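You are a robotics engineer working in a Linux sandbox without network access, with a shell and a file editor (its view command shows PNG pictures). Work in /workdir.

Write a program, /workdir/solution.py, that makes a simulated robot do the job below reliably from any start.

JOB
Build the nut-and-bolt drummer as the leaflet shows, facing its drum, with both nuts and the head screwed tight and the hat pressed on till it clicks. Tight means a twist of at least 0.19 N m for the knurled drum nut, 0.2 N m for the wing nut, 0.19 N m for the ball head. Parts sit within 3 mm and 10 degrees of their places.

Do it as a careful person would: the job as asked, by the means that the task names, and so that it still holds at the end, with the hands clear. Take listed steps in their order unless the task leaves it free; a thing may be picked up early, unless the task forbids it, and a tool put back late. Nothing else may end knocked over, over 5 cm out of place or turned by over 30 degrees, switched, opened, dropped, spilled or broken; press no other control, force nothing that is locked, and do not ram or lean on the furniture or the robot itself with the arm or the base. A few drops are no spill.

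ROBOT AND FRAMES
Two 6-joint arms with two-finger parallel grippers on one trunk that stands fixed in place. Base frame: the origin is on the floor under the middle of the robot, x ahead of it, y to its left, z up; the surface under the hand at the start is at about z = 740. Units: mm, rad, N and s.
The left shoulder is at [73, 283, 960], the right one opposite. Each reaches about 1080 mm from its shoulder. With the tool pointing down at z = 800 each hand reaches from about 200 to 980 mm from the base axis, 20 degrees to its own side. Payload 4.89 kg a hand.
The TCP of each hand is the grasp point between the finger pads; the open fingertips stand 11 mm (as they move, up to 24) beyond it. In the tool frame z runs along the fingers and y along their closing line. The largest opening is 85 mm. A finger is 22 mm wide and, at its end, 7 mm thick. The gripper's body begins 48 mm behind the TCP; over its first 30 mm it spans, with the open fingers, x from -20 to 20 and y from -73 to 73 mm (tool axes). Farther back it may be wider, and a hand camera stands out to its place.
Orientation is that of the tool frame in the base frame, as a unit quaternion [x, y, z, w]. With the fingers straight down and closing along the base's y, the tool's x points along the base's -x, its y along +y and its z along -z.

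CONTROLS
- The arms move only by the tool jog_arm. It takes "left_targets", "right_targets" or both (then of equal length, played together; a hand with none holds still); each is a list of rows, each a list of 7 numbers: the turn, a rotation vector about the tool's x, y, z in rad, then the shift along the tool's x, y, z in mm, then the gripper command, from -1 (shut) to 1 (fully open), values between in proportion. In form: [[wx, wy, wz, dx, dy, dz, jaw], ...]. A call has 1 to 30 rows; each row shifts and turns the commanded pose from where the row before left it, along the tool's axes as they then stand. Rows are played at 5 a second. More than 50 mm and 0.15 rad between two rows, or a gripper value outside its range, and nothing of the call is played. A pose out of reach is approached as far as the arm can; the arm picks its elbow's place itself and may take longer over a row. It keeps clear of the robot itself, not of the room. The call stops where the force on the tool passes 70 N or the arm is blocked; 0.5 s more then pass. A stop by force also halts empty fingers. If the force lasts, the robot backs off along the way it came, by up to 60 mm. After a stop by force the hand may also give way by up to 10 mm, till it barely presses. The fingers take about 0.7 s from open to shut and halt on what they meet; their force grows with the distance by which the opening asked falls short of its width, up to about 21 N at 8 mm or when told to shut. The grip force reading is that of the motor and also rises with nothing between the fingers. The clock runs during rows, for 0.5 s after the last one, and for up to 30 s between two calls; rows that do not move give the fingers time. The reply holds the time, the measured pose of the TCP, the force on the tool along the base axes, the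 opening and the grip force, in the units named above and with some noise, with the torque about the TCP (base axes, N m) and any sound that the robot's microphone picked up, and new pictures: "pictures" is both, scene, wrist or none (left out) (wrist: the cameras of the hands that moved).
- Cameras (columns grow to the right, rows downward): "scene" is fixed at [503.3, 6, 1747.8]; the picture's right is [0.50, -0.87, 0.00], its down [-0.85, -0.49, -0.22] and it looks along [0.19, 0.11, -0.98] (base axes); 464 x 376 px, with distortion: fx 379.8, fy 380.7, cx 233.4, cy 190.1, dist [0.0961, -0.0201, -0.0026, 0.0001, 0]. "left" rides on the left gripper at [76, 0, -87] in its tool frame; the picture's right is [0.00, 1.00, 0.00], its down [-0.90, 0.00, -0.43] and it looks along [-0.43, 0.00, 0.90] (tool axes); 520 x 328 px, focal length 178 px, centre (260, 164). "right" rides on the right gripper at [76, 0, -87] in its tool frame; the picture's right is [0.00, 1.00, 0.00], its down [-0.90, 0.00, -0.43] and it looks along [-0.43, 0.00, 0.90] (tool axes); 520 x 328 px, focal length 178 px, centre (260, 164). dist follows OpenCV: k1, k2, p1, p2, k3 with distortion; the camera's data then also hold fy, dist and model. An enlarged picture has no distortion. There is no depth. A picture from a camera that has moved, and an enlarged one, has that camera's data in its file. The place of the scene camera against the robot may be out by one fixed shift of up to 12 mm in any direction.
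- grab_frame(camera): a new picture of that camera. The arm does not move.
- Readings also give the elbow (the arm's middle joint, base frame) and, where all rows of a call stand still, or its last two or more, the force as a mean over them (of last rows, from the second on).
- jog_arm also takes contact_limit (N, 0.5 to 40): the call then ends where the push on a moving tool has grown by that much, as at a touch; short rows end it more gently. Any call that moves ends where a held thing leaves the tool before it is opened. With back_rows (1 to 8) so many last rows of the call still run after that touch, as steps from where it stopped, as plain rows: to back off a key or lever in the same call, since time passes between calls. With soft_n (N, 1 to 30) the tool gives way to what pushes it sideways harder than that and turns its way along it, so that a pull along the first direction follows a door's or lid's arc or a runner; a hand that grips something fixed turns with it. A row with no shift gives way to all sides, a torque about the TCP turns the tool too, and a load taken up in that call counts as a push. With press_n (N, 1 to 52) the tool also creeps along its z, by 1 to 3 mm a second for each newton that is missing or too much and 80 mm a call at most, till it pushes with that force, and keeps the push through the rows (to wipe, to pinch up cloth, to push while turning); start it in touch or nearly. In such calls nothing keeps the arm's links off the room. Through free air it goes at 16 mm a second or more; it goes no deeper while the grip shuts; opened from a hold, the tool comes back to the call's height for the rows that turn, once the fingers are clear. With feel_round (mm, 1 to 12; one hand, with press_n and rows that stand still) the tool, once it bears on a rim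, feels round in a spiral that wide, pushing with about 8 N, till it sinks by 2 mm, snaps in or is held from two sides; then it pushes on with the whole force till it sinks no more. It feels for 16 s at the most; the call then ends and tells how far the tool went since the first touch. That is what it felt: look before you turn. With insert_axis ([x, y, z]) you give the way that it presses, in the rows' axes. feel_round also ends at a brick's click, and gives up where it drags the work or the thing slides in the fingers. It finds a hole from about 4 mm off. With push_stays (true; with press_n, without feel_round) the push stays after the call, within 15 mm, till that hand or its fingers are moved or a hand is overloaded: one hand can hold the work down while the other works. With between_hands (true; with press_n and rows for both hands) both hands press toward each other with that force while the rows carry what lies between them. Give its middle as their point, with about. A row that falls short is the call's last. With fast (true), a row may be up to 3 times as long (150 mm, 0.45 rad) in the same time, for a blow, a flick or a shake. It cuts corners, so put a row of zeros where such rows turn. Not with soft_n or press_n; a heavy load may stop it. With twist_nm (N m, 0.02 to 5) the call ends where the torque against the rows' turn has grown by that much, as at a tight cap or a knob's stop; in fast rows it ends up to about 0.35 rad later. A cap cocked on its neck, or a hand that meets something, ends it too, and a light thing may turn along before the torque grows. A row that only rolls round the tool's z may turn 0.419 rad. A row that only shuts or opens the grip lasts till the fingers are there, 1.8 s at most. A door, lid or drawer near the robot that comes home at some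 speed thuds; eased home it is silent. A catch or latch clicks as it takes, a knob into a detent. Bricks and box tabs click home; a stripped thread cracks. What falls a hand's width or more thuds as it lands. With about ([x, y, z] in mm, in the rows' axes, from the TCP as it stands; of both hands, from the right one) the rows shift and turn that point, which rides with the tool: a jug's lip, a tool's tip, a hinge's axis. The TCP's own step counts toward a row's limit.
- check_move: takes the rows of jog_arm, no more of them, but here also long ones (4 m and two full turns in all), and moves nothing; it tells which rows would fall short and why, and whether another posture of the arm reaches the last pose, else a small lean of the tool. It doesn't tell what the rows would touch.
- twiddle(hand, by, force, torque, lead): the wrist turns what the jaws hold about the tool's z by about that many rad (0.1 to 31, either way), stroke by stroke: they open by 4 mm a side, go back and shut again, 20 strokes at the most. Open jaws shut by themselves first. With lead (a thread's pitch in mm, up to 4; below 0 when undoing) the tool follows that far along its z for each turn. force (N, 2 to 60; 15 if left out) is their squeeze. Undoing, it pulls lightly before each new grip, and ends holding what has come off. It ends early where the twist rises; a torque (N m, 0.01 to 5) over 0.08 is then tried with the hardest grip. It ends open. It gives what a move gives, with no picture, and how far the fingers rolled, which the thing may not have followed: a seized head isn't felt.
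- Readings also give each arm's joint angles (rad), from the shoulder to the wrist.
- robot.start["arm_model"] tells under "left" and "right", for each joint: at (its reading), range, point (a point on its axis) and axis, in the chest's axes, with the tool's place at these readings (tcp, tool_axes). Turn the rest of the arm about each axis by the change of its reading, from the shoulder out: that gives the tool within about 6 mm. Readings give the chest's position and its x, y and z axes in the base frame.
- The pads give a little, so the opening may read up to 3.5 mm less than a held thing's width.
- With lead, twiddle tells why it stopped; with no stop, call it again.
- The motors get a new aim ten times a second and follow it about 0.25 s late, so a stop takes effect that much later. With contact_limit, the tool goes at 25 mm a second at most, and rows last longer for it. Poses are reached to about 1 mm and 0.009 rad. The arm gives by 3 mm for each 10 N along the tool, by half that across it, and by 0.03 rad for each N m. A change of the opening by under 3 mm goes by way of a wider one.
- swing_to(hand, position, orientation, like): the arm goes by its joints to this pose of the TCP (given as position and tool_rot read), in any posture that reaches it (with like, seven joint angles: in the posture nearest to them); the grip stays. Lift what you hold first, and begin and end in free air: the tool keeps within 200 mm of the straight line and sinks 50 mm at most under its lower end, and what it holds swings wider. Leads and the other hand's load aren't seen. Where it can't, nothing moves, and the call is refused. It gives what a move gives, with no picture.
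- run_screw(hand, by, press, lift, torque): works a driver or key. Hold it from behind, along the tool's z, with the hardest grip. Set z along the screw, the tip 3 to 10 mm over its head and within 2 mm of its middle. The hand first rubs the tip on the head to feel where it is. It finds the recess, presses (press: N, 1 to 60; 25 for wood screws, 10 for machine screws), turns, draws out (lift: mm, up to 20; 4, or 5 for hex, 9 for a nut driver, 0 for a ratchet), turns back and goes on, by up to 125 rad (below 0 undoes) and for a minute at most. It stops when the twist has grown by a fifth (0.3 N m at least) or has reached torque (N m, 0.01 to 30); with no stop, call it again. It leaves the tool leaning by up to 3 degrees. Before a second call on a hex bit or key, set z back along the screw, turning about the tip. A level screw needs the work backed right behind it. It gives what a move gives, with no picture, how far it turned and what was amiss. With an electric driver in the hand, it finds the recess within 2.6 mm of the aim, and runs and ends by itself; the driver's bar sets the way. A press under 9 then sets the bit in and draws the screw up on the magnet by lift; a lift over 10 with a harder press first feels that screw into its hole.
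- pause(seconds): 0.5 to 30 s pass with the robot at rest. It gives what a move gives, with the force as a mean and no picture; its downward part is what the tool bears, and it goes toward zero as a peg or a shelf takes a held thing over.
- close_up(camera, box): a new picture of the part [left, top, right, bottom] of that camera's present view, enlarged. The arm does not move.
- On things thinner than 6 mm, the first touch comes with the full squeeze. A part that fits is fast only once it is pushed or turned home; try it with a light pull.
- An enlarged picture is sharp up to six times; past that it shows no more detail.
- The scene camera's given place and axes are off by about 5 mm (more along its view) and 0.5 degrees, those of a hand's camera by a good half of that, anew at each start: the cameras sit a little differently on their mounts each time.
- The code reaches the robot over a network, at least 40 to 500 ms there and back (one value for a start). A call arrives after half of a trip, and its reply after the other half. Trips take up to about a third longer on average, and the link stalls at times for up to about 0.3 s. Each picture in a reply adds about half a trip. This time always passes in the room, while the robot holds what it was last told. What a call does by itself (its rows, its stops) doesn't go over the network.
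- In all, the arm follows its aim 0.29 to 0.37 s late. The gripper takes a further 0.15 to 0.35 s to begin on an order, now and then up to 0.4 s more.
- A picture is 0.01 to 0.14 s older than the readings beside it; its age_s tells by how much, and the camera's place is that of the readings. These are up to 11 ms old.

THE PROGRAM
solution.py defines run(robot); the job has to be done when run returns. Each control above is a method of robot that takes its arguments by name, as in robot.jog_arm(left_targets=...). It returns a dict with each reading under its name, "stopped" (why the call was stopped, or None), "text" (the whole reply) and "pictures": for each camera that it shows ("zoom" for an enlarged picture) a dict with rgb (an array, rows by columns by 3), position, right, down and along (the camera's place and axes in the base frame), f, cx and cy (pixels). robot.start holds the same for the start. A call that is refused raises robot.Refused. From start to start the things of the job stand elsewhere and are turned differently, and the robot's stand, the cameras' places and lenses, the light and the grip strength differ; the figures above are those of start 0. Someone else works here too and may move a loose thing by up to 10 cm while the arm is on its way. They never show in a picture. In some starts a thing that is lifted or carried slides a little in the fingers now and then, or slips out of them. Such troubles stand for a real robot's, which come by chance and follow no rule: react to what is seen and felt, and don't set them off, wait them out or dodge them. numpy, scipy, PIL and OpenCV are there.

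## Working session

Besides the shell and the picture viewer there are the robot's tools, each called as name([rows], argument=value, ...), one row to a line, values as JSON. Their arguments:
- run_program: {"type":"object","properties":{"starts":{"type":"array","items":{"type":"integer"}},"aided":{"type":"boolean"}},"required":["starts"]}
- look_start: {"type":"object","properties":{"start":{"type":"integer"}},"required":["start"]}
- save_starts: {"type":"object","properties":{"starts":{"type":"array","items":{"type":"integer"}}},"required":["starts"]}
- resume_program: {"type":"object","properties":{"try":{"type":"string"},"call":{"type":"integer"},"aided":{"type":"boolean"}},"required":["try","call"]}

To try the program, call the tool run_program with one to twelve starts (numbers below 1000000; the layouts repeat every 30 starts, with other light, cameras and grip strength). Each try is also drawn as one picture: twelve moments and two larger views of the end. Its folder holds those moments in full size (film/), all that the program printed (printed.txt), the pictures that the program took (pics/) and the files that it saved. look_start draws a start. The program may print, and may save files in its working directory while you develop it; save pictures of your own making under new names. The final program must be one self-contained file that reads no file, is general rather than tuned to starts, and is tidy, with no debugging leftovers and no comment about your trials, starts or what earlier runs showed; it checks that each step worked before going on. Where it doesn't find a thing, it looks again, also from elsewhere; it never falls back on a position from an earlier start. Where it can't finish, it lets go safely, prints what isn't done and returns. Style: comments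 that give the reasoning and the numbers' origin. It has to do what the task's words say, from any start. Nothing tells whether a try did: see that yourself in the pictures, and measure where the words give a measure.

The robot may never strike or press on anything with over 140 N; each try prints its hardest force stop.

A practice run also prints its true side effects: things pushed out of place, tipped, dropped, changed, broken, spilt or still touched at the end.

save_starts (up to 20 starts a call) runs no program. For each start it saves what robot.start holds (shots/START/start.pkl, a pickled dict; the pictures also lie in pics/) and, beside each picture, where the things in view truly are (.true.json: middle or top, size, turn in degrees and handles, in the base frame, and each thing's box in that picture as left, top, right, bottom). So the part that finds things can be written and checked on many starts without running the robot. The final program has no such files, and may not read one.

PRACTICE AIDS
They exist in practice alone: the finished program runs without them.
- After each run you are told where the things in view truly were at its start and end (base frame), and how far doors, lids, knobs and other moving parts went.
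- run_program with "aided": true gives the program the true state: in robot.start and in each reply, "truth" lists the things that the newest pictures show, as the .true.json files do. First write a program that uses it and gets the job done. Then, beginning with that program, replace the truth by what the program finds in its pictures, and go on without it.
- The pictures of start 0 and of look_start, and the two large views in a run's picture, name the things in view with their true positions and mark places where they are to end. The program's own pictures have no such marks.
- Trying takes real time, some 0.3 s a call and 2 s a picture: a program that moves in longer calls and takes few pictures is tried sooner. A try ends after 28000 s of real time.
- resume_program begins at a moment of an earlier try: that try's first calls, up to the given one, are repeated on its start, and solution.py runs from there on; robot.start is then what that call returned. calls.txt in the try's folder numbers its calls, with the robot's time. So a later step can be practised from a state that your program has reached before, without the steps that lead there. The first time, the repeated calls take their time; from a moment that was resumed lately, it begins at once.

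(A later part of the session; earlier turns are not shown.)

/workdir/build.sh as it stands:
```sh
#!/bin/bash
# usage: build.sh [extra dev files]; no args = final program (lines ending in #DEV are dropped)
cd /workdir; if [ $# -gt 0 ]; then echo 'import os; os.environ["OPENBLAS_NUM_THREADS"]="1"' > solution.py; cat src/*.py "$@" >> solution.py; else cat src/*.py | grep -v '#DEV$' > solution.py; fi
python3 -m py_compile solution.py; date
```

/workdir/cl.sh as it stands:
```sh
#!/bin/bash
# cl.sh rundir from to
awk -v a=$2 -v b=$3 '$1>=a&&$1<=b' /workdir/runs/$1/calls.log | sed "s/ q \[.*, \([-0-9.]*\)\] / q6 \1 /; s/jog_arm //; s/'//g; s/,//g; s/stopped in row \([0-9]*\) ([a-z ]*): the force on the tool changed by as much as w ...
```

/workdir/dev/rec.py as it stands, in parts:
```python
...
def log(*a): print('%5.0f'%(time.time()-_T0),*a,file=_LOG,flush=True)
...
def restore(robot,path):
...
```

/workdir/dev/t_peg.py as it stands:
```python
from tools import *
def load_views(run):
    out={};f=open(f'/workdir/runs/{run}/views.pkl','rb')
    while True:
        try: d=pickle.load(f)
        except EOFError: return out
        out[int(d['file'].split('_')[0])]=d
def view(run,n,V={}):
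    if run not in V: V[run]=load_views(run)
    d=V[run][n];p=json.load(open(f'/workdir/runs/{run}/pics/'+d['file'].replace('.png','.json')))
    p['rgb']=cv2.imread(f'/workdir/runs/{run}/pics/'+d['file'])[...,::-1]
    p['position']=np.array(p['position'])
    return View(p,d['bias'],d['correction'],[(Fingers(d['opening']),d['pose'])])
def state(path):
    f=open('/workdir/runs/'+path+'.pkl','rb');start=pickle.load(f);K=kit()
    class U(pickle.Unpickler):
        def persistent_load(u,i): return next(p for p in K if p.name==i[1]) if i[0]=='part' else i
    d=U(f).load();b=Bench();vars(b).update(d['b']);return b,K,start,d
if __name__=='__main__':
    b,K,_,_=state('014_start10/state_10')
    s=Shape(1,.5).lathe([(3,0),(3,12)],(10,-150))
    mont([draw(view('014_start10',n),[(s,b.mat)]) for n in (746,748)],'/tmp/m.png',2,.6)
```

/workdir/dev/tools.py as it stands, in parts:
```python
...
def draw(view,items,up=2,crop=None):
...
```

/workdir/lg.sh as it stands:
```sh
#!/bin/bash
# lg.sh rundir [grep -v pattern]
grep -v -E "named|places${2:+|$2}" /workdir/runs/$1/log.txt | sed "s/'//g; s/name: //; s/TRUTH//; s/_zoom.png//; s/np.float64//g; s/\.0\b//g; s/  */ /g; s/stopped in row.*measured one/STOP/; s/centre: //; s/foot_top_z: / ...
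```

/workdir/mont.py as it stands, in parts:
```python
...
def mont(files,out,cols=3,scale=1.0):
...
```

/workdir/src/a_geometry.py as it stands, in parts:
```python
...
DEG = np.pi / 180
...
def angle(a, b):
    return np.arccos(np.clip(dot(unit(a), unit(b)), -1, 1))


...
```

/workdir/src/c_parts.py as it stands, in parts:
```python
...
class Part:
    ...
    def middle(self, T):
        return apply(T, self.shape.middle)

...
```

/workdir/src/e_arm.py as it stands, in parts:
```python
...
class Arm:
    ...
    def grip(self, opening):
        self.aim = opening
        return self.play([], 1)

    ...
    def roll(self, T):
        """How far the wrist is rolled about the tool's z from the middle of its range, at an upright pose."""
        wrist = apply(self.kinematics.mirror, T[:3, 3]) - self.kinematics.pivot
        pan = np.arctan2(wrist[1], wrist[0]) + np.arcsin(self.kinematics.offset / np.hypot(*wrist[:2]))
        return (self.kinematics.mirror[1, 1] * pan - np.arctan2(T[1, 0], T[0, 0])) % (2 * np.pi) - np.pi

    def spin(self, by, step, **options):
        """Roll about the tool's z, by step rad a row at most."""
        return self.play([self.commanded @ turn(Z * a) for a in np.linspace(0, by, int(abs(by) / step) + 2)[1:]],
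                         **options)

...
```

run_program(starts=[0,5,6,12], aided=true)

```text
start 0: the program ran to its end; ended at 764 s after 530 calls; force stops 0; side effects: none; picture: runs/015_start0/film.png
truly, at the start (base frame, mm): copper drum middle [843.0, -194.0, 769.0], turned -140.0 degrees; drum skin middle [670.0, -155.0, 764.0], turned -90.0 degrees; cymbal tube middle [750.0, -70.0, 786.0], turned -90.0 degrees; cymbal middle [755.0, -155.0, 765.0], turned -90.0 degrees; long stool nut middle [842.0, 74.0, 765.0], turned 140.0 degrees; leg piece middle [759.0, 214.0, 759.0], turned -176.0 degrees; body spring middle [586.0, 304.0, 759.0], turned -59.0 degrees; arm piece middle [823.0, 338.0, 757.0], turned 45.0 degrees; knurled drum nut middle [605.0, 255.0, 749.0], turned -126.0 degrees; wing nut middle [873.0, 5.0, 746.0], turned -90.0 degrees; ball head middle [728.0, 308.0, 767.0], turned 51.0 degrees; hat middle [797.0, 139.0, 758.0], turned -144.0 degrees; folded blue t-shirt middle [720.0, -378.0, 771.0], turned -89.0 degrees; folded blue t-shirt middle [728.0, -373.0, 750.0], turned -91.0 degrees; red t-shirt middle [737.0, 547.0, 779.0], its own corners (two of the hem, then the upper outer ends) [[763.0, 487.0, 745.0], [716.0, 537.0, 745.0], [749.0, 654.0, 745.0], [777.0, 571.0, 745.0]], the middle of its top edge [756.0, 563.0, 823.0], 17% lying open; white basket middle [725.0, 565.0, 770.0], turned -90.0 degrees
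truly, at the end (base frame, mm): copper drum middle [695.0, 66.0, 777.0], turned -101.0 degrees; drum skin middle [695.0, 66.0, 796.0], turned -55.0 degrees; cymbal tube middle [693.0, 18.0, 794.0], turned -135.0 degrees; cymbal middle [694.0, 18.0, 828.0], turned -96.0 degrees; long stool nut middle [842.0, 74.0, 765.0], turned 140.0 degrees; leg piece middle [759.0, 214.0, 759.0], turned -176.0 degrees; body spring middle [586.0, 304.0, 759.0], turned -59.0 degrees; arm piece middle [823.0, 338.0, 757.0], turned 45.0 degrees; knurled drum nut middle [695.0, 66.0, 805.0], turned -67.0 degrees; wing nut middle [873.0, 5.0, 746.0], turned -90.0 degrees; ball head middle [728.0, 308.0, 767.0], turned 51.0 degrees; hat middle [797.0, 139.0, 758.0], turned -144.0 degrees; red t-shirt middle [737.0, 547.0, 779.0], its own corners (two of the hem, then the upper outer ends) [[763.0, 487.0, 745.0], [716.0, 537.0, 745.0], [749.0, 654.0, 745.0], [777.0, 571.0, 745.0]], the middle of its top edge [756.0, 563.0, 823.0], 17% lying open; folded blue t-shirt middle [720.0, -378.0, 771.0], turned -89.0 degrees; white basket middle [725.0, 565.0, 770.0], turned -90.0 degrees; folded blue t-shirt middle [728.0, -373.0, 750.0], turned -91.0 degrees
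copper drum: in place
drum skin: in place
knurled drum nut: in place
cymbal tube: in place
cymbal: in place
wing nut: the left hand can't get hold of it; looking again
wing nut: the left hand can't get hold of it; looking again
wing nut: the left hand can't get hold of it; looking again
wing nut: the left hand can't get hold of it; looking again
wing nut: the left hand can't get hold of it; looking again
wing nut: the left hand can't get hold of it; looking again
wing nut: the left hand can't get hold of it; looking again
wing nut: the left hand can't get hold of it; looking again
wing nut: the left hand can't get hold of it; looking again
wing nut: the left hand can't get hold of it; looking again
wing nut: the left hand can't get hold of it; looking again
wing nut: the left hand can't get hold of it; looking again
FAILED

start 5: the program ran to its end; ended at 2343 s after 1268 calls; force stops 0; side effects: none; picture: runs/015_start5/film.png
truly, at the start (base frame, mm): copper drum middle [599.0, -143.0, 764.0], turned -30.0 degrees; drum skin middle [670.0, -255.0, 764.0], turned -90.0 degrees; cymbal tube middle [750.0, -170.0, 786.0], turned -90.0 degrees; cymbal middle [755.0, -255.0, 765.0], turned -90.0 degrees; long stool nut middle [793.0, 123.0, 765.0], turned 168.0 degrees; leg piece middle [848.0, 196.0, 759.0], turned 128.0 degrees; body spring middle [701.0, 153.0, 770.0], turned 142.0 degrees; arm piece middle [760.0, 213.0, 775.0], turned -90.0 degrees; knurled drum nut middle [605.0, 109.0, 752.0], turned -92.0 degrees; wing nut middle [818.0, 46.0, 760.0], turned -99.0 degrees; ball head middle [622.0, 178.0, 767.0], turned 152.0 degrees; hat middle [618.0, -62.0, 758.0], turned 170.0 degrees; drummer base middle [695.0, -20.0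, 804.0], turned -90.0 degrees; green work mat middle [740.0, -20.0, 767.0], turned -90.0 degrees; red t-shirt middle [737.0, 447.0, 779.0], its own corners (two of the hem, then the upper outer ends) [[763.0, 386.0, 745.0], [716.0, 437.0, 745.0], [749.0, 554.0, 745.0], [778.0, 471.0, 745.0]], the middle of its top edge [756.0, 462.0, 823.0], 17% lying open
truly, at the end (base frame, mm): copper drum middle [697.0, -36.0, 777.0], turned -171.0 degrees; drum skin middle [697.0, -36.0, 796.0], turned -128.0 degrees; cymbal tube middle [698.0, -84.0, 794.0], turned -169.0 degrees; cymbal middle [698.0, -84.0, 828.0], turned -93.0 degrees; long stool nut middle [696.0, 32.0, 773.0], turned 91.0 degrees; leg piece middle [697.0, 16.0, 780.0], turned -90.0 degrees; body spring middle [697.0, 32.0, 818.0], turned 141.0 degrees; arm piece middle [696.0, 9.0, 827.0], turned -91.0 degrees; knurled drum nut middle [697.0, -36.0, 805.0], turned 106.0 degrees; wing nut middle [698.0, -84.0, 840.0], turned -179.0 degrees; ball head middle [696.0, 31.0, 865.0], turned 173.0 degrees; hat middle [618.0, -62.0, 758.0], turned 170.0 degrees; folded blue t-shirt middle [720.0, -478.0, 771.0], turned -89.0 degrees; red t-shirt middle [737.0, 447.0, 779.0], its own corners (two of the hem, then the upper outer ends) [[763.0, 386.0, 745.0], [716.0, 437.0, 745.0], [749.0, 554.0, 745.0], [778.0, 471.0, 745.0]], the middle of its top edge [756.0, 462.0, 823.0], 17% lying open; white basket middle [725.0, 465.0, 770.0], turned -90.0 degrees; folded blue t-shirt middle [728.0, -473.0, 750.0], turned -91.0 degrees
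copper drum: the left hand was stopped in row 7 (left hand): the held thing left the tool; the commanded pose is now the measured one; looking again
copper drum: in place
drum skin: in place
knurled drum nut: the right hand was stopped in row 8 (right hand): the held thing left the tool; the commanded pose is now the measured one; looking again
knurled drum nut: the fingers are 15 mm apart, not 24; looking again
knurled drum nut: in place
cymbal tube: in place
cymbal: in place
wing nut: in place
long stool nut: it no longer lies where it was measured; looking again
long stool nut: in place
leg piece: in place
body spring: in place
arm piece: in place
FAILED

start 6: the program ran to its end; ended at 668 s after 460 calls; force stops 0; side effects: none; picture: runs/015_start6/film.png
truly, at the start (base frame, mm): copper drum middle [807.0, 4.0, 769.0], turned 136.0 degrees; drum skin middle [670.0, -205.0, 764.0], turned -90.0 degrees; cymbal tube middle [750.0, -120.0, 786.0], turned -90.0 degrees; cymbal middle [755.0, -205.0, 765.0], turned -90.0 degrees; long stool nut middle [841.0, 292.0, 765.0], turned 19.0 degrees; leg piece middle [595.0, 10.0, 753.0], turned 162.0 degrees; body spring middle [739.0, 268.0, 770.0], turned 124.0 degrees; arm piece middle [571.0, 171.0, 746.0], turned 176.0 degrees; knurled drum nut middle [659.0, 172.0, 758.0], turned 169.0 degrees; wing nut middle [831.0, 182.0, 760.0], turned -20.0 degrees; ball head middle [889.0, -60.0, 752.0], turned 111.0 degrees; hat middle [860.0, -147.0, 758.0], turned 70.0 degrees; folded blue t-shirt middle [720.0, -428.0, 771.0], turned -89.0 degrees; folded blue t-shirt middle [728.0, -423.0, 750.0], turned -91.0 degrees; drummer base middle [695.0, 30.0, 804.0], turned -90.0 degrees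; green work mat middle [740.0, 30.0, 767.0], turned -90.0 degrees
truly, at the end (base frame, mm): copper drum middle [696.0, 19.0, 777.0], turned -178.0 degrees; drum skin middle [696.0, 19.0, 796.0], turned -51.0 degrees; cymbal tube middle [750.0, -120.0, 786.0], turned -90.0 degrees; cymbal middle [755.0, -205.0, 765.0], turned -90.0 degrees; long stool nut middle [841.0, 292.0, 765.0], turned 19.0 degrees; leg piece middle [595.0, 10.0, 753.0], turned 162.0 degrees; body spring middle [739.0, 268.0, 770.0], turned 124.0 degrees; arm piece middle [571.0, 171.0, 746.0], turned 176.0 degrees; knurled drum nut middle [696.0, 19.0, 805.0], turned -176.0 degrees; wing nut middle [831.0, 182.0, 760.0], turned -20.0 degrees; ball head middle [889.0, -60.0, 752.0], turned 111.0 degrees; hat middle [860.0, -147.0, 758.0], turned 70.0 degrees; folded blue t-shirt middle [720.0, -428.0, 771.0], turned -89.0 degrees; white basket middle [725.0, 515.0, 770.0], turned -90.0 degrees; folded blue t-shirt middle [728.0, -423.0, 750.0], turned -91.0 degrees
copper drum: in place
drum skin: in place
FAILED

start 12: the program ran to its end; ended at 634 s after 469 calls; force stops 0; side effects: none; picture: runs/015_start12/film.png
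truly, at the start (base frame, mm): copper drum middle [746.0, 95.0, 769.0], turned 15.0 degrees; drum skin middle [620.0, -155.0, 764.0], turned -90.0 degrees; cymbal tube middle [700.0, -70.0, 786.0], turned -90.0 degrees; cymbal middle [705.0, -155.0, 765.0], turned -90.0 degrees; long stool nut middle [521.0, -26.0, 754.0], turned -113.0 degrees; leg piece middle [545.0, 278.0, 748.0], turned -98.0 degrees; body spring middle [627.0, 213.0, 770.0], turned 16.0 degrees; arm piece middle [773.0, 200.0, 757.0], turned 3.0 degrees; knurled drum nut middle [539.0, 178.0, 747.0], turned -93.0 degrees; wing nut middle [550.0, -105.0, 749.0], turned -167.0 degrees; ball head middle [785.0, 364.0, 767.0], turned -105.0 degrees; hat middle [771.0, 260.0, 758.0], turned 87.0 degrees; folded blue t-shirt middle [670.0, -378.0, 771.0], turned -89.0 degrees; folded blue t-shirt middle [678.0, -373.0, 750.0], turned -91.0 degrees; red t-shirt middle [687.0, 547.0, 779.0], its own corners (two of the hem, then the upper outer ends) [[713.0, 486.0, 745.0], [666.0, 537.0, 745.0], [699.0, 654.0, 745.0], [728.0, 571.0, 745.0]], the middle of its top edge [706.0, 562.0, 823.0], 17% lying open; white basket middle [675.0, 565.0, 770.0], turned -90.0 degrees
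truly, at the end (base frame, mm): copper drum middle [644.0, 66.0, 777.0], turned -34.0 degrees; drum skin middle [644.0, 66.0, 796.0], turned -129.0 degrees; cymbal tube middle [700.0, -70.0, 786.0], turned -90.0 degrees; cymbal middle [705.0, -155.0, 765.0], turned -90.0 degrees; long stool nut middle [521.0, -26.0, 754.0], turned -113.0 degrees; leg piece middle [545.0, 278.0, 748.0], turned -98.0 degrees; body spring middle [627.0, 213.0, 770.0], turned 16.0 degrees; arm piece middle [773.0, 200.0, 757.0], turned 3.0 degrees; knurled drum nut middle [644.0, 66.0, 805.0], turned -72.0 degrees; wing nut middle [550.0, -105.0, 749.0], turned -167.0 degrees; ball head middle [785.0, 364.0, 767.0], turned -105.0 degrees; hat middle [771.0, 260.0, 758.0], turned 87.0 degrees; red t-shirt middle [687.0, 547.0, 779.0], its own corners (two of the hem, then the upper outer ends) [[713.0, 486.0, 745.0], [666.0, 537.0, 745.0], [699.0, 654.0, 745.0], [728.0, 571.0, 745.0]], the middle of its top edge [706.0, 562.0, 823.0], 17% lying open; folded blue t-shirt middle [670.0, -378.0, 771.0], turned -89.0 degrees; white basket middle [675.0, 565.0, 770.0], turned -90.0 degrees; folded blue t-shirt middle [678.0, -373.0, 750.0], turned -91.0 degrees
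copper drum: in place
drum skin: in place
knurled drum nut: it no longer lies where it was measured; looking again
knurled drum nut: in place
cymbal tube: the left hand can't get hold of it; looking again
cymbal tube: the left hand can't get hold of it; looking again
cymbal tube: the left hand can't get hold of it; looking again
cymbal tube: the left hand can't get hold of it; looking again
cymbal tube: the left hand can't get hold of it; looking again
cymbal tube: the left hand can't get hold of it; looking again
cymbal tube: the left hand can't get hold of it; looking again
cymbal tube: the left hand can't get hold of it; looking again
cymbal tube: the left hand can't get hold of it; looking again
cymbal tube: the left hand can't get hold of it; looking again
cymbal tube: the left hand can't get hold of it; looking again
cymbal tube: the left hand can't get hold of it; looking again
FAILED
```

```bash
cd /workdir; ./lg.sh 015_start6 "drummer| base " | sed -n '/SAVED 2/,$p' | grep -v "^ *[~^]*$" | head -60; ./lg.sh 015_start5 "drummer| base " | sed -n '/SAVED 10/,$p' | grep -v "^ *[~^]*$" | head -50
```

```text
 405 SAVED 2 247
 413 inspect knurled drum nut 0.47 [659.26 172.78 757.68] [0.47 0.08 0.39] 3
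 414 plan left 0.58 24.4 34.4 final True lean 2 0 tip [0. 0. 3.] goal [694.56 18.31 798.22]
 417 last look 290 0.45 [ 0.02 0.04 -0.21]
 426 held 295 [0.42 0.4 0.37] tool shift [-0.23 0.4 0.16] turn [ 0.01 0.77 -0.01]
 429 held 297 [0.44 0.41 0.37] tool shift [-0.17 0.05 0.15] turn [ 0.02 0.45 -0.01]
 432 hover 0 [ 0.02 -0. 9.02] [0.11 0.16 0.18]
 454 first turn 4.5 None [0.51 0. 3.72] [-3.1 0.9 -1.2]
 455 {knurled drum nut, [695, 18, 810], yaw: -18, tilt: 0, [803, 817]}
 459 pull 5.3 [0.56 0.86 3.52] [-0.9 -1.6 -6.5]
 460 {knurled drum nut, [696, 19, 810], yaw: -18, tilt: 0, [803, 817]}
 479 on post 316 0.51 [-0.12 -0.25 4.95] [1.57 0.71 6.69]
 480 {knurled drum nut, [696, 19, 810], yaw: -18, tilt: 0, [803, 817]}
 497 stroke 5.6 4.06 False [ 0. 0. -0.02] [ 0.18 -0.42]
 518 stroke 5.59 3.17 False [-0.01 -0.02 0.05] [-0.52 -0.35]
 535 stroke 5.61 2.28 False [-0.04 0.09 0.03] [-0.28 -0.35]
 551 stroke 5.61 1.38 False [0. 0.04 0.04] [-0.31 0.12]
 577 stroke 5.61 0.49 False [-0.01 0.05 0.04] [-0.11 0.22]
 611 stroke 5.6 -0.4 False [-0.01 -0.01 0.08] [0.02 0.39]
 626 stroke 0.79 -0.52 True [-0.02 -0.04 -0.07] [0.05 0.27]
 646 stroke 0.37 -0.58 True [-0.03 0.01 -0.06] [0.15 0.48]
 664 stroke 0.38 -0.64 True [ 0.01 0.02 -0.09] [0.2 0.36]
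 679 stroke 0.4 -0.71 True [-0.01 0.04 -0.05] [0.13 0.4 ]
 693 stroke 0.42 -0.77 True [ 0.02 0.05 -0.02] [0.11 0.35]
 707 stroke 0.42 -0.84 True [ 0.03 0.02 -0.06] [0.12 0.33]
 721 stroke 0.44 -0.91 True [-0.03 -0.02 -0.05] [0.11 0.31]
 735 stroke 0.44 -0.98 True [ 0.04 0.01 -0.02] [0.03 0.3 ]
 751 stroke 0.44 -1.05 True [-0.01 -0.01 -0.03] [0.09 0.39]
 766 stroke 0.45 -1.12 True [ 0.02 0.02 -0.03] [0.04 0.13]
 780 stroke 0.46 -1.2 True [ 0. 0. -0.04] [0. 0.08]
 795 stroke 0.47 -1.27 True [ 0.01 -0.06 -0.01] [0.06 0.06]
 811 stroke 0.47 -1.34 True [-0.02 0. -0.06] [0.03 0.13]
 825 stroke 0.48 -1.42 True [ 0.04 -0.01 0. ] [-0.11 0.24]
 840 stroke 0.49 -1.5 True [ 0. 0.01 -0.05] [-0.11 0.49]
 855 stroke 0.49 -1.58 True [ 0.01 0.02 -0.06] [-0.1 0.48]
 878 stroke 1.14 -1.76 True [ 0.01 -0.01 0. ] [-0.04 0.48]
 895 stroke 0.51 -1.84 True [ 0.01 0.03 -0.09] [0. 0.23]
 897 Traceback (most recent call last):
 File "solution.py", line 2141, in run
 try: s.build();print(BUILT);log(BUILT)
 File "solution.py", line 1946, in build
 self.install(self.to_do[0])
 File "solution.py", line 1955, in install
 return self.finish(part)
 File "solution.py", line 1987, in finish
 self.screw(part)
 File "solution.py", line 2060, in screw
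 raise Trouble(f"the {part.name} doesnt get tight")
<run_path>.Trouble: the knurled drum nut doesnt get tight
 897 SAVED end 457
 2300 SAVED 10 1050
 2311 inspect ball head 0.53 [622.09 178.23 766.79] [ 0.18 0.41 -0.1 ] 0
 2311 plan left 1.32 26.9 36.9 final True lean 0 0 tip [0. 0. 5.55] goal [695.9 31.07 849.11]
 2315 last look 1125 0.67 [-0.02 -0.11 0.06]
 2325 held 1130 [0.55 0.54 0.49] tool shift [ 0.15 -0.33 -0.05] turn [-0.05 0.34 0.01]
 2329 held 1132 [0.51 0.49 0.47] tool shift [ 0.15 -0.15 0.07] turn [-0.04 0.07 0.01]
 2339 hover 0 [-0.15 -0.29 9.88] [-0.29 -0.27 0.14]
 2361 first turn 3.6 None [-1.41 0.84 2.78] [ 1. 3.6 -0.6]
 2362 {ball head, [696, 32, 868], yaw: -30, tilt: 0, [852, 884]}
 2367 pull 2 [-1.31 0.74 2.78] [ 2.9 3.3 -2.6]
 2368 {ball head, [696, 32, 868], yaw: -30, tilt: 0, [852, 884]}
 2392 on post 1154 0.58 [-0.09 0.07 3.23] [0.26 0.17 1.82]
 2393 {ball head, [696, 32, 868], yaw: -30, tilt: 0, [852, 884]}
 2411 stroke 5.61 2.34 False [0.1 0.01 0.03] [ 0.27 -0.01]
 2431 stroke 5.6 1.45 False [ 0.02 -0.01 0.02] [0.36 0.07]
 2464 stroke 5.6 0.56 False [ 0.01 0.04 -0.04] [ 0.7 -0.03]
 2492 stroke 4.52 -0.16 True [ 0.02 0. -0.03] [ 0.74 -0.22]
 2514 stroke 0.37 -0.22 True [ 0.02 -0.02 -0.16] [ 0.6 -0.26]
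 2528 stroke 0.19 -0.25 True [ 0.05 0.03 -0.24] [ 0.43 -0.14]
 2541 stroke 0.19 -0.28 True [-0.03 0.01 -0.21] [ 0.49 -0.14]
 2554 stroke 0.2 -0.31 True [ 0.02 0. -0.14] [ 0.45 -0.18]
 2567 stroke 0.2 -0.34 True [-0.01 -0.01 -0.13] [ 0.45 -0.12]
 2582 stroke 0.2 -0.38 True [ 0. -0.03 -0.25] [ 0.39 -0.32]
 2597 stroke 0.21 -0.41 True [-0.04 0. -0.21] [ 0.59 -0. ]
 2612 stroke 0.22 -0.44 True [ 0.03 0. -0.15] [ 0.56 -0.07]
 2628 stroke 0.22 -0.48 True [ 0.02 -0.02 -0.3 ] [ 0.43 -0.25]
 2642 stroke 0.22 -0.51 True [ 0.05 -0.02 -0.27] [ 0.32 -0.25]
 2655 stroke 0.22 -0.55 True [-0.02 -0.01 -0.26] [ 0.32 -0.31]
 2669 stroke 0.22 -0.58 True [ 0.02 0. -0.27] [ 0.25 -0.26]
 2683 stroke 0.21 -0.62 True [ 0. -0.01 -0.15] [ 0.59 -0.36]
 2695 stroke 0.22 -0.65 True [-0.03 0.03 -0.25] [ 0.62 -0.12]
 2709 stroke 0.22 -0.69 True [-0.01 -0.03 -0.22] [ 0.6 -0.17]
 2722 stroke 0.22 -0.72 True [ 0.02 -0.02 -0.26] [ 0.6 -0.01]
 2739 stroke 0.22 -0.76 True [ 0.02 0.01 -0.28] [ 0.59 -0.35]
 2755 stroke 0.22 -0.79 True [ 0.01 -0.01 -0.24] [ 0.6 -0.26]
 2772 stroke 0.22 -0.83 True [ 0.01 -0.01 -0.26] [ 0.52 -0.23]
 2791 stroke 0.21 -0.86 True [ 0.02 -0.01 -0.15] [0.7 0.01]
 2794 Traceback (most recent call last):
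 File "solution.py", line 2141, in run
 try: s.build();print(BUILT);log(BUILT)
 File "solution.py", line 1946, in build
 self.install(self.to_do[0])
 File "solution.py", line 1955, in install
 return self.finish(part)
 File "solution.py", line 1987, in finish
 self.screw(part)
 File "solution.py", line 2060, in screw
 raise Trouble(f"the {part.name} doesnt get tight")
<run_path>.Trouble: the ball head doesnt get tight
 2794 SAVED end 1265
```

```bash
cd /workdir && ./cl.sh 015_start6 322 362 | cut -c1-170; echo; ./cl.sh 015_start5 1118 1150 | cut -c1-170;  ./lg.sh 015_start0 | grep stroke | cut -c6-45 | paste - - - ; ./lg.sh 015_start5 | grep stroke | head -27 | cut -c6-45 | paste - - -;  ./lg.sh 015_start12 | grep stroke | cut -c6-45 | paste - - -
```

```text
322 t 451.4 l 1  p [695.6 19.7 825.6] o 24.6 10.9 F [-2.6 -1.9 -0.4] M [0.0 0.0 0.0] q6 2.801 
323 t 458.0 l 29 {twist_nm: 0.11} p [695.5 19.4 824.8] o 24.6 10.6 F [-2.9 -0.5 -0.9] M [-0.01 0.05 0.04] q6 -2.805 
324 t 459.4 l 1  p [696.1 19.8 826.3] o 32.5 0.0 F [-0.1 0.6 1.0] M [0.01 0.01 -0.01] q6 -2.8 
325 t 463.4 l 16  p [696.2 19.8 826.1] o 32.5 0.0 F [0.2 0.4 -0.4] M [0.01 0.0 0.0] q6 2.8 
328 t 465.0 l 1 {cl: 10.0} p [696.2 19.6 825.1] o 32.5 0.1 F [-0.4 -0.5 -0.4] M [0.01 0.0 0.0] q6 2.8 
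329 t 466.5 l 1  p [696.0 19.5 825.1] o 24.6 10.8 F [0.2 -0.1 0.6] M [-0.01 0.04 0.06] q6 2.798 
330 t 473.3 l 29 {twist_nm: 0.11} p [696.0 19.5 824.4] o 24.6 11.4 F [-0.6 -0.9 -1.5] M [-0.01 -0.01 0.08] q6 -2.798 
331 t 474.9 l 1  p [696.2 19.5 826.1] o 33.0 0.1 F [0.0 -0.5 0.5] M [-0.01 -0.02 0.0] q6 -2.8 
332 t 478.9 l 16  p [696.0 19.4 825.9] o 33.0 0.1 F [0.5 0.5 0.1] M [-0.02 0.04 0.01] q6 2.8 
335 t 480.5 l 1 {cl: 10.0} p [696.1 19.1 824.7] o 33.0 0.1 F [-0.3 -0.3 0.7] M [0.04 -0.02 0.01] q6 2.798 
336 t 482.0 l 1  p [696.1 19.2 824.7] o 24.9 13.4 F [-0.5 -1.0 0.0] M [0.0 -0.01 0.03] q6 2.798 
337 t 484.1 l 28 {twist_nm: 0.11} p [696.0 19.2 825.0] o 23.8 11.4 F [0.2 -1.3 -0.3] M [-0.02 -0.04 -0.07] q6 2.009 TWIST6
338 t 485.6 l 1  p [696.0 19.1 825.0] o 32.4 0.2 F [0.6 -1.1 -0.3] M [0.01 -0.01 -0.01] q6 2.028 
339 t 487.2 l 4  p [696.0 19.1 825.0] o 32.4 0.1 F [0.2 0.3 -0.3] M [0.0 0.02 -0.05] q6 2.806 
342 t 488.8 l 1 {cl: 10.0} p [696.0 19.3 824.0] o 32.4 0.0 F [0.4 -0.1 -0.3] M [-0.01 0.01 0.03] q6 2.806 
343 t 490.2 l 1  p [696.1 19.4 824.1] o 24.7 23.1 F [1.3 1.1 -0.4] M [0.03 0.02 -0.03] q6 2.806 
344 t 494.6 l 30 {twist_nm: 0.29000000000000004} p [695.9 19.7 823.5] o 24.2 23.4 F [-0.7 1.5 0.0] M [-0.03 0.01 -0.06] q6 2.436 TWIST11
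345 t 496.1 l 1  p [695.9 19.6 823.5] o 32.9 0.2 F [0.1 0.0 0.4] M [0.0 0.0 0.01] q6 2.443 
346 t 497.5 l 3  p [695.9 19.6 823.5] o 32.9 0.1 F [0.2 0.2 0.1] M [0.02 -0.04 -0.02] q6 2.803 
349 t 499.1 l 1 {cl: 10.0} p [695.9 19.6 824.6] o 32.9 0.1 F [0.5 0.1 0.2] M [0.0 0.01 0.0] q6 2.803 
350 t 500.5 l 1  p [695.9 19.6 824.6] o 25.0 23.2 F [-0.1 -0.4 -0.6] M [0.01 -0.03 -0.01] q6 2.803 
351 t 504.0 l 30 {twist_nm: 0.29000000000000004} p [695.9 19.7 823.8] o 24.1 22.8 F [0.1 0.5 -0.5] M [0.01 0.02 -0.09] q6 2.423 TWIST11
352 t 505.7 l 1  p [696.0 19.6 823.9] o 32.5 0.0 F [0.6 -0.1 0.2] M [-0.03 0.01 -0.01] q6 2.424 
353 t 507.1 l 3  p [695.9 19.6 823.8] o 32.5 0.1 F [-0.3 0.0 -0.3] M [0.02 -0.01 0.02] q6 2.801 
356 t 508.7 l 1 {cl: 10.0} p [695.8 19.6 824.8] o 32.5 0.0 F [-0.2 0.2 0.1] M [0.0 0.01 0.02] q6 2.801 
357 t 510.1 l 1  p [695.9 19.6 824.9] o 24.5 22.7 F [0.2 -0.7 -0.2] M [-0.03 0.04 0.01] q6 2.8 
358 t 513.6 l 30 {twist_nm: 0.29000000000000004} p [695.9 19.6 824.8] o 23.9 22.5 F [0.6 -0.2 0.7] M [-0.01 0.04 -0.05] q6 2.4 TWIST12
359 t 515.3 l 1  p [695.9 19.6 824.8] o 32.0 0.0 F [-0.1 0.2 0.4] M [-0.02 -0.02 0.03] q6 2.402 
360 t 516.7 l 3  p [695.8 19.6 824.8] o 32.0 0.1 F [0.5 -0.2 0.3] M [-0.02 -0.03 -0.02] q6 2.801 

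1118 t 2088.2 l 1  p [696.5 31.3 881.4] o 35.6 0.0 F [0.4 -0.4 0.3] M [-0.03 0.02 0.02] q6 -2.806 
1119 t 2092.6 l 16  p [696.3 30.8 881.1] o 35.6 0.0 F [-0.3 0.4 -0.4] M [0.0 0.01 0.03] q6 2.8 
1122 t 2095.5 l 1 {cl: 10.0} p [696.4 30.8 880.1] o 35.6 0.0 F [-0.4 0.2 -0.2] M [0.0 -0.01 -0.01] q6 2.8 
1123 t 2097.2 l 1  p [696.6 31.1 880.1] o 26.4 11.8 F [1.3 0.8 1.2] M [0.0 0.0 -0.02] q6 2.8 
1124 t 2103.7 l 28 {twist_nm: 0.11} p [696.1 31.2 879.6] o 25.8 10.5 F [0.3 0.2 -0.2] M [0.02 0.0 -0.03] q6 -1.719 TWIST24
1125 t 2105.4 l 1  p [696.1 31.2 879.6] o 35.2 0.1 F [0.2 0.1 -0.5] M [-0.02 -0.01 0.03] q6 -1.717 
1126 t 2109.3 l 14  p [696.3 31.2 879.3] o 35.2 0.1 F [0.7 0.6 -0.5] M [0.04 0.0 0.01] q6 2.8 
1129 t 2112.2 l 1 {cl: 10.0} p [696.3 31.2 879.3] o 35.2 0.1 F [-0.1 0.2 -0.2] M [0.06 -0.01 0.04] q6 2.798 
1130 t 2113.8 l 1  p [696.3 31.2 879.4] o 26.4 30.5 F [0.4 0.0 -0.1] M [0.0 0.0 0.01] q6 2.806 
1131 t 2119.7 l 30 {twist_nm: 0.29000000000000004} p [696.3 31.2 879.4] o 26.4 30.3 F [0.2 0.2 0.7] M [0.02 -0.02 -0.16] q6 2.438 TWIST10
1132 t 2121.3 l 1  p [696.4 31.2 879.4] o 35.4 0.1 F [0.6 -0.1 0.3] M [-0.01 -0.04 0.01] q6 2.45 
1133 t 2123.1 l 3  p [696.4 31.2 879.5] o 35.4 0.1 F [-0.4 1.2 -0.5] M [0.01 0.0 0.01] q6 2.808 
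1136 t 2126.0 l 1 {cl: 10.0} p [696.4 31.2 879.5] o 35.4 0.0 F [0.9 1.0 -0.1] M [-0.01 -0.01 0.01] q6 2.808 
1137 t 2127.7 l 1  p [696.4 31.2 879.5] o 26.9 30.3 F [0.8 0.0 1.2] M [0.03 0.0 0.0] q6 2.808 
1138 t 2130.7 l 30 {twist_nm: 0.29000000000000004} p [696.4 31.2 879.5] o 25.8 30.7 F [-0.9 0.9 -0.4] M [0.05 0.03 -0.24] q6 2.616 TWIST6
1139 t 2132.4 l 1  p [696.4 31.2 879.5] o 35.5 0.0 F [0.3 0.1 -0.4] M [0.02 -0.02 0.02] q6 2.628 
1140 t 2134.2 l 3  p [696.4 31.2 879.6] o 35.5 0.2 F [0.4 0.9 0.7] M [-0.01 0.0 0.0] q6 2.805 
1143 t 2137.0 l 1 {cl: 10.0} p [696.4 31.2 879.6] o 35.5 0.1 F [-0.4 -0.4 -0.3] M [-0.01 -0.02 0.02] q6 2.805 
1144 t 2138.8 l 1  p [696.4 31.2 879.7] o 27.1 30.4 F [-0.1 -0.3 0.1] M [0.03 0.01 0.02] q6 2.805 
1145 t 2141.6 l 30 {twist_nm: 0.29000000000000004} p [696.3 31.3 879.6] o 26.2 30.8 F [0.3 0.9 0.3] M [-0.03 0.01 -0.21] q6 2.613 TWIST6
1146 t 2143.3 l 1  p [696.3 31.3 879.7] o 35.6 0.1 F [-0.6 -0.6 0.7] M [0.0 -0.01 0.0] q6 2.621 
1147 t 2145.1 l 3  p [696.4 31.3 879.7] o 35.6 0.1 F [-0.1 0.0 0.3] M [-0.02 0.01 0.03] q6 2.806 
1150 t 2148.1 l 1 {cl: 10.0} p [696.4 31.3 879.7] o 35.6 0.1 F [0.3 0.0 0.5] M [-0.01 0.01 0.02] q6 2.806 
stroke 5.6 4.28 False [-0.08 -0.05 0.05]	stroke 5.6 3.39 False [ 0.01 -0.01 0.01]	stroke 5.6 2.5 False [ 0.01 -0.02 -0.03]
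stroke 5.6 1.61 False [-0.01 -0.04 -0.01	stroke 5.6 0.72 False [ 0. -0.01 -0.06] 	stroke 5.57 -0.17 True [ 0.02 -0.01 -0.0
stroke 0.71 -0.28 True [ 0.02 0.03 -0.1 	stroke 0.09 -0.3 True [-0.04 -0.01 -0.13	
stroke 5.6 4.31 False [0.01 0.02 0.04] [	 stroke 5.6 3.42 False [ 0.01 -0.01 0.05	 stroke 5.6 2.53 False [ 0. -0.02 0.02] 
 stroke 5.61 1.64 False [ 0.06 -0.01 -0.	 stroke 5.61 0.74 False [-0.04 0.01 0.03	 stroke 5.61 -0.15 False [ 0.02 -0.01 0.
 stroke 1.07 -0.32 True [ 0.03 0.03 -0.1	 stroke 0.17 -0.35 True [ 0. 0.01 -0.1 ]	 stroke 0.08 -0.36 True [ 0.04 -0.02 -0.
 stroke 3.18 4.71 False [-0.01 -0.01 -0.	 stroke 3.14 4.21 False [-0.01 -0.03 0.0	 stroke 3.14 3.71 False [-0.03 -0.02 0.0
 stroke 3.15 3.21 False [ 0.07 -0.01 0.0	 stroke 3.15 2.71 False [ 0. -0.03 0.03]	 stroke 3.15 2.21 False [-0.04 0.12 0.05
 stroke 3.14 1.71 False [0.06 0.04 0.05]	 stroke 3.13 1.21 False [-0.05 -0.03 -0.	 stroke 3.15 0.71 False [-0.02 0.08 0.02
 stroke 3.13 0.21 False [-0.02 0.01 0. ]	 stroke 3.14 -0.29 False [ 0.02 0.02 -0.	 stroke 0.63 -0.39 True [-0.03 0.01 -0.0
 stroke 0.31 -0.44 True [-0.02 -0.02 -0.	 stroke 0.07 -0.45 True [-0.01 0.02 0.01	 stroke 5.61 2.34 False [0.1 0.01 0.03] 
 stroke 5.6 1.45 False [ 0.02 -0.01 0.02	 stroke 5.6 0.56 False [ 0.01 0.04 -0.04	 stroke 4.52 -0.16 True [ 0.02 0. -0.03]
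stroke 5.6 4.08 False [-0.02 0. 0. ] [ 0	stroke 5.6 3.19 False [-0.01 -0.01 0.01]	stroke 5.6 2.3 False [-0.01 0. -0.02] [ 
stroke 5.61 1.4 False [-0.03 -0.03 0. ] 	stroke 5.61 0.51 False [ 0.03 0.05 -0.03	stroke 5.6 -0.38 False [ 0.01 -0.03 -0.0
stroke 1.43 -0.61 True [ 0.07 0.09 -0.13	stroke 0.5 -0.69 True [-0.02 0.04 -0.15]	stroke 0.04 -0.69 True [-0.01 -0.01 -0.1
```

```bash
cd /workdir && cat > dev/x3.py <<'E'
def run(robot):
    s,_=restore(robot,'015_start6/state_end');a=s.arms[0];a.commanded=a.pose
    def t(tag):
        r=a.robot.grab_frame(camera='left');d={x['name']:x for x in r['truth']};k=d['knurled drum nut'];b=d.get('drummer base',{});dr=d.get('copper drum',{});sk=d.get('drum skin',{})
        log(tag,'roll',round(a.roll(a.pose),3),'o',a.opening,'M',a.torque[2],'nut',k['yaw'],k['centre'],'base',b.get('yaw'),b.get('centre'),'drum',dr.get('yaw'),sk.get('yaw'))
    a.aim=32.5;t('start')
    for k in range(3):
        a.spin(-2.8-a.roll(a.commanded),.41);t('back');a.grip(0);t('grip')
        a.spin(1.2,.04,rest=0,twist_nm=.29);t('stroke');a.grip(32.5);t('open')
    a.spin(-2.8-a.roll(a.commanded),.41);t('back');a.grip(0);t('grip')
    for k in range(16):
        a.spin(.039,.04,rest=3);t('step')
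    a.grip(32.5);t('open')
    for k in range(2):
        a.grip(0);t('grip');a.spin(1.2,.04,rest=0,twist_nm=.29);t('stroke');a.grip(32.5);t('open')
E
./build.sh dev/rec.py dev/x3.py; sed -n 336,340p runs/015_start6/calls.txt
```

```text
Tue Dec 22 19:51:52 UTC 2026
336 482.0 s jog_arm
337 484.1 s jog_arm
338 485.6 s jog_arm
339 487.2 s jog_arm
340 487.4 s close_up
```

resume_program(try="015_start6", call=338, aided=true)

```text
start 6: the program ran to its end; ended at 569 s after 76 calls; force stops 0; side effects: none; picture: runs/016_start6/film.png
truly, at the start (base frame, mm): copper drum middle [807.0, 4.0, 769.0], turned 136.0 degrees; drum skin middle [670.0, -205.0, 764.0], turned -90.0 degrees; cymbal tube middle [750.0, -120.0, 786.0], turned -90.0 degrees; cymbal middle [755.0, -205.0, 765.0], turned -90.0 degrees; long stool nut middle [841.0, 292.0, 765.0], turned 19.0 degrees; leg piece middle [595.0, 10.0, 753.0], turned 162.0 degrees; body spring middle [739.0, 268.0, 770.0], turned 124.0 degrees; arm piece middle [571.0, 171.0, 746.0], turned 176.0 degrees; knurled drum nut middle [659.0, 172.0, 758.0], turned 169.0 degrees; wing nut middle [831.0, 182.0, 760.0], turned -20.0 degrees; ball head middle [889.0, -60.0, 752.0], turned 111.0 degrees; hat middle [860.0, -147.0, 758.0], turned 70.0 degrees; folded blue t-shirt middle [720.0, -428.0, 771.0], turned -89.0 degrees; folded blue t-shirt middle [728.0, -423.0, 750.0], turned -91.0 degrees; drummer base middle [695.0, 30.0, 804.0], turned -90.0 degrees; green work mat middle [740.0, 30.0, 767.0], turned -90.0 degrees
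truly, at the end (base frame, mm): copper drum middle [696.0, 19.0, 777.0], turned -178.0 degrees; drum skin middle [696.0, 19.0, 796.0], turned -51.0 degrees; cymbal tube middle [750.0, -120.0, 786.0], turned -90.0 degrees; cymbal middle [755.0, -205.0, 765.0], turned -90.0 degrees; long stool nut middle [841.0, 292.0, 765.0], turned 19.0 degrees; leg piece middle [595.0, 10.0, 753.0], turned 162.0 degrees; body spring middle [739.0, 268.0, 770.0], turned 124.0 degrees; arm piece middle [571.0, 171.0, 746.0], turned 176.0 degrees; knurled drum nut middle [696.0, 19.0, 805.0], turned -175.0 degrees; wing nut middle [831.0, 182.0, 760.0], turned -20.0 degrees; ball head middle [889.0, -60.0, 752.0], turned 111.0 degrees; hat middle [860.0, -147.0, 758.0], turned 70.0 degrees; drummer base middle [696.0, 31.0, 804.0], turned -91.0 degrees; green work mat middle [740.0, 30.0, 767.0], turned -90.0 degrees; drummer leaflet middle [1000.0, 33.0, 873.0], turned -91.0 degrees; folded blue t-shirt middle [720.0, -428.0, 771.0], turned -89.0 degrees
```

```bash
cd /workdir; ./lg.sh 016_start6
```

```text
 500 start roll -2.029 o 32.2 M -0.04 nut -159 [696, 19, 805] base -90 [696, 31, 804] drum -177 -50
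 503 back roll -2.795 o 32.2 M 0.02 nut -159 [696, 19, 805] base -90 [696, 31, 804] drum -177 -50
 506 grip roll -2.794 o 24.7 M 0 nut -159 [696, 19, 805] base -90 [696, 31, 804] drum -177 -50
 517 stroke roll -2.437 o 23.9 M -0.05 nut -168 [696, 19, 805] base -90 [696, 31, 804] drum -177 -50
 520 open roll -2.445 o 31.8 M 0.01 nut -168 [696, 19, 805] base -90 [696, 31, 804] drum -177 -50
 522 back roll -2.809 o 31.8 M 0 nut -168 [696, 19, 805] base -90 [696, 31, 804] drum -177 -50
 525 grip roll -2.809 o 24.8 M 0 nut -168 [696, 19, 805] base -90 [696, 31, 804] drum -177 -50
 534 stroke roll -2.426 o 23.8 M -0.03 nut -169 [696, 19, 805] base -90 [696, 31, 804] drum -177 -50
 538 open roll -2.43 o 32 M -0.03 nut -169 [696, 19, 805] base -90 [696, 31, 804] drum -177 -50
 541 back roll -2.805 o 32 M 0.03 nut -169 [696, 19, 805] base -90 [696, 31, 804] drum -177 -50
 544 grip roll -2.805 o 25.1 M 0 nut -169 [696, 19, 805] base -90 [696, 31, 804] drum -177 -50
 555 stroke roll -2.407 o 24.1 M -0.09 nut -170 [696, 19, 805] base -90 [696, 31, 804] drum -177 -51
 560 open roll -2.411 o 32.3 M 0.01 nut -170 [696, 19, 805] base -90 [696, 31, 804] drum -177 -51
 562 back roll -2.803 o 32.3 M 0.02 nut -170 [696, 19, 805] base -90 [696, 31, 804] drum -177 -51
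 566 grip roll -2.803 o 24.9 M 0.01 nut -170 [696, 19, 805] base -90 [696, 31, 804] drum -177 -51
 572 step roll -2.771 o 24.9 M 0.13 nut -170 [696, 19, 805] base -90 [696, 31, 804] drum -177 -51
 578 step roll -2.728 o 24.9 M 0.09 nut -170 [696, 19, 805] base -90 [696, 31, 804] drum -177 -51
 585 step roll -2.688 o 24.9 M 0.1 nut -170 [696, 19, 805] base -90 [696, 31, 804] drum -177 -51
 591 step roll -2.651 o 24.9 M 0.05 nut -170 [696, 19, 805] base -90 [696, 31, 804] drum -177 -51
 597 step roll -2.613 o 24.9 M 0.03 nut -170 [696, 19, 805] base -90 [696, 31, 804] drum -177 -51
 603 step roll -2.571 o 24.4 M 0 nut -170 [696, 19, 805] base -90 [696, 31, 804] drum -177 -51
 609 step roll -2.532 o 24.4 M -0.03 nut -170 [696, 19, 805] base -90 [696, 31, 804] drum -177 -51
 615 step roll -2.493 o 24 M -0.07 nut -170 [696, 19, 805] base -90 [696, 31, 804] drum -177 -51
 622 step roll -2.461 o 24 M 0.06 nut -170 [696, 19, 805] base -90 [696, 31, 804] drum -177 -51
 628 step roll -2.416 o 24 M 0.12 nut -170 [696, 19, 805] base -90 [696, 31, 804] drum -177 -51
 635 step roll -2.383 o 24 M 0.19 nut -171 [696, 19, 805] base -90 [696, 31, 804] drum -177 -51
 640 step roll -2.342 o 24 M 0.21 nut -172 [696, 19, 805] base -90 [696, 31, 804] drum -177 -51
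 645 step roll -2.301 o 24.4 M 0.14 nut -172 [696, 19, 805] base -90 [696, 31, 804] drum -177 -51
 651 step roll -2.26 o 24.4 M 0.15 nut -172 [696, 19, 805] base -90 [696, 31, 804] drum -178 -51
 656 step roll -2.225 o 24.9 M 0.13 nut -173 [696, 19, 805] base -90 [696, 31, 804] drum -178 -51
 662 step roll -2.189 o 24.9 M 0.13 nut -173 [696, 19, 805] base -90 [696, 31, 804] drum -178 -51
 666 open roll -2.179 o 32.8 M 0.01 nut -173 [696, 19, 805] base -90 [696, 31, 804] drum -178 -51
 670 grip roll -2.179 o 24.8 M 0.02 nut -173 [696, 19, 805] base -90 [696, 31, 804] drum -178 -51
 679 stroke roll -1.712 o 24 M -0.02 nut -173 [696, 19, 805] base -90 [696, 31, 804] drum -178 -51
 683 open roll -1.715 o 32.2 M 0.02 nut -173 [696, 19, 805] base -90 [696, 31, 804] drum -178 -51
 687 grip roll -1.715 o 23.8 M -0.01 nut -173 [696, 19, 805] base -90 [696, 31, 804] drum -178 -51
 713 stroke roll -0.517 o 23.9 M 0.04 nut -175 [696, 19, 805] base -91 [696, 31, 804] drum -178 -51
 717 open roll -0.517 o 31.9 M 0 nut -175 [696, 19, 805] base -91 [696, 31, 804] drum -178 -51
```

```bash
cd /workdir && for r in 014_start1 014_start7 014_start10 014_start12 015_start0 015_start5 015_start6; do echo -n "$r "; grep -E "twist_nm': 0.2[89]" runs/$r/calls.log | head -1 | sed 's/.* o \([^F]*\)F.*/\1/'; done; ./lg.sh 015_start12 "drummer| base " | sed -n '/SAVED 3/,$p' | head -4; ./lg.sh 015_start0 "drummer| base " | sed -n '/SAVED 5/,$p' | head -4; grep leaflet runs/015_start0/log.txt; cd dev; cat > t.py <<'E'
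from t_peg import *
for run,k in (('015_start12',3),('015_start0',5)):
    b,K,start,d=state(run+'/state_end')
    print({p.name[:8]:(p.middle(T).round().tolist(),round(angle(T[:3,2],Z)/DEG)) for p,T in b.loose.items()})
    V=load_views(run);ns=sorted(V)[-3:]
    globals()['im%d'%k]=[draw(view(run,n),[(K[k].shape,b.loose[K[k]])]) for n in ns]
mont(im3+im5,'/tmp/m.png',3,.42)
E
python3 t.py
```

```text
014_start1 23.6 28.7 
014_start7 23.9 34.7 
014_start10 23.7 27.6 
014_start12 23.5 34.3 
015_start0 24.1 20.5 
015_start5 24.8 30.6 
015_start6 24.2 23.4 
 715 SAVED 3 396
 723 inspect cymbal tube 0.37 [ 561.7 -136.9 748.69] [-0.26 -0.64 -0.33] 89
 723 MISHAP cymbal tube the left hand cant get hold of it
 732 inspect cymbal tube 0.3 [ 561.64 -136.89 749.57] [-0.06 0. 0.88] 89
 870 SAVED 5 456
 886 inspect wing nut 0.5 [873.21 4.17 745.27] [-0.25 0.04 -0.16] 90
 887 MISHAP wing nut the left hand cant get hold of it
 895 inspect wing nut 0.48 [873.2 3.79 745.37] [-0.01 -0.38 0.1 ] 90
   21 leaflet [915.18  90.34 740.08] [-0.    0.06 -0.51] 0.6197339920667592
   68 leaflet [915.36  88.24 739.62] [-0.01 -0.01 -0.21] 0.6576693267892264
{'cymbal': ([560.0, -121.0, 767.0], 110), 'hat': ([771.0, 261.0, 758.0], 1), 'ball hea': ([785.0, 364.0, 767.0], 0), 'long sto': ([521.0, -26.0, 754.0], 0), 'leg piec': ([545.0, 278.0, 748.0], 32), 'arm piec': ([774.0, 200.0, 756.0], 25), 'body spr': ([627.0, 213.0, 769.0], 0), 'wing nut': ([550.0, -105.0, 749.0], 1), 'cymbal t': ([562.0, -136.0, 749.0], 90)}
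{'hat': ([797.0, 139.0, 758.0], 0), 'leg piec': ([759.0, 214.0, 759.0], 32), 'long sto': ([842.0, 74.0, 764.0], 0), 'ball hea': ([728.0, 308.0, 766.0], 0), 'arm piec': ([823.0, 338.0, 757.0], 25), 'body spr': ([586.0, 304.0, 759.0], 1), 'wing nut': ([873.0, 4.0, 746.0], 90)}
```

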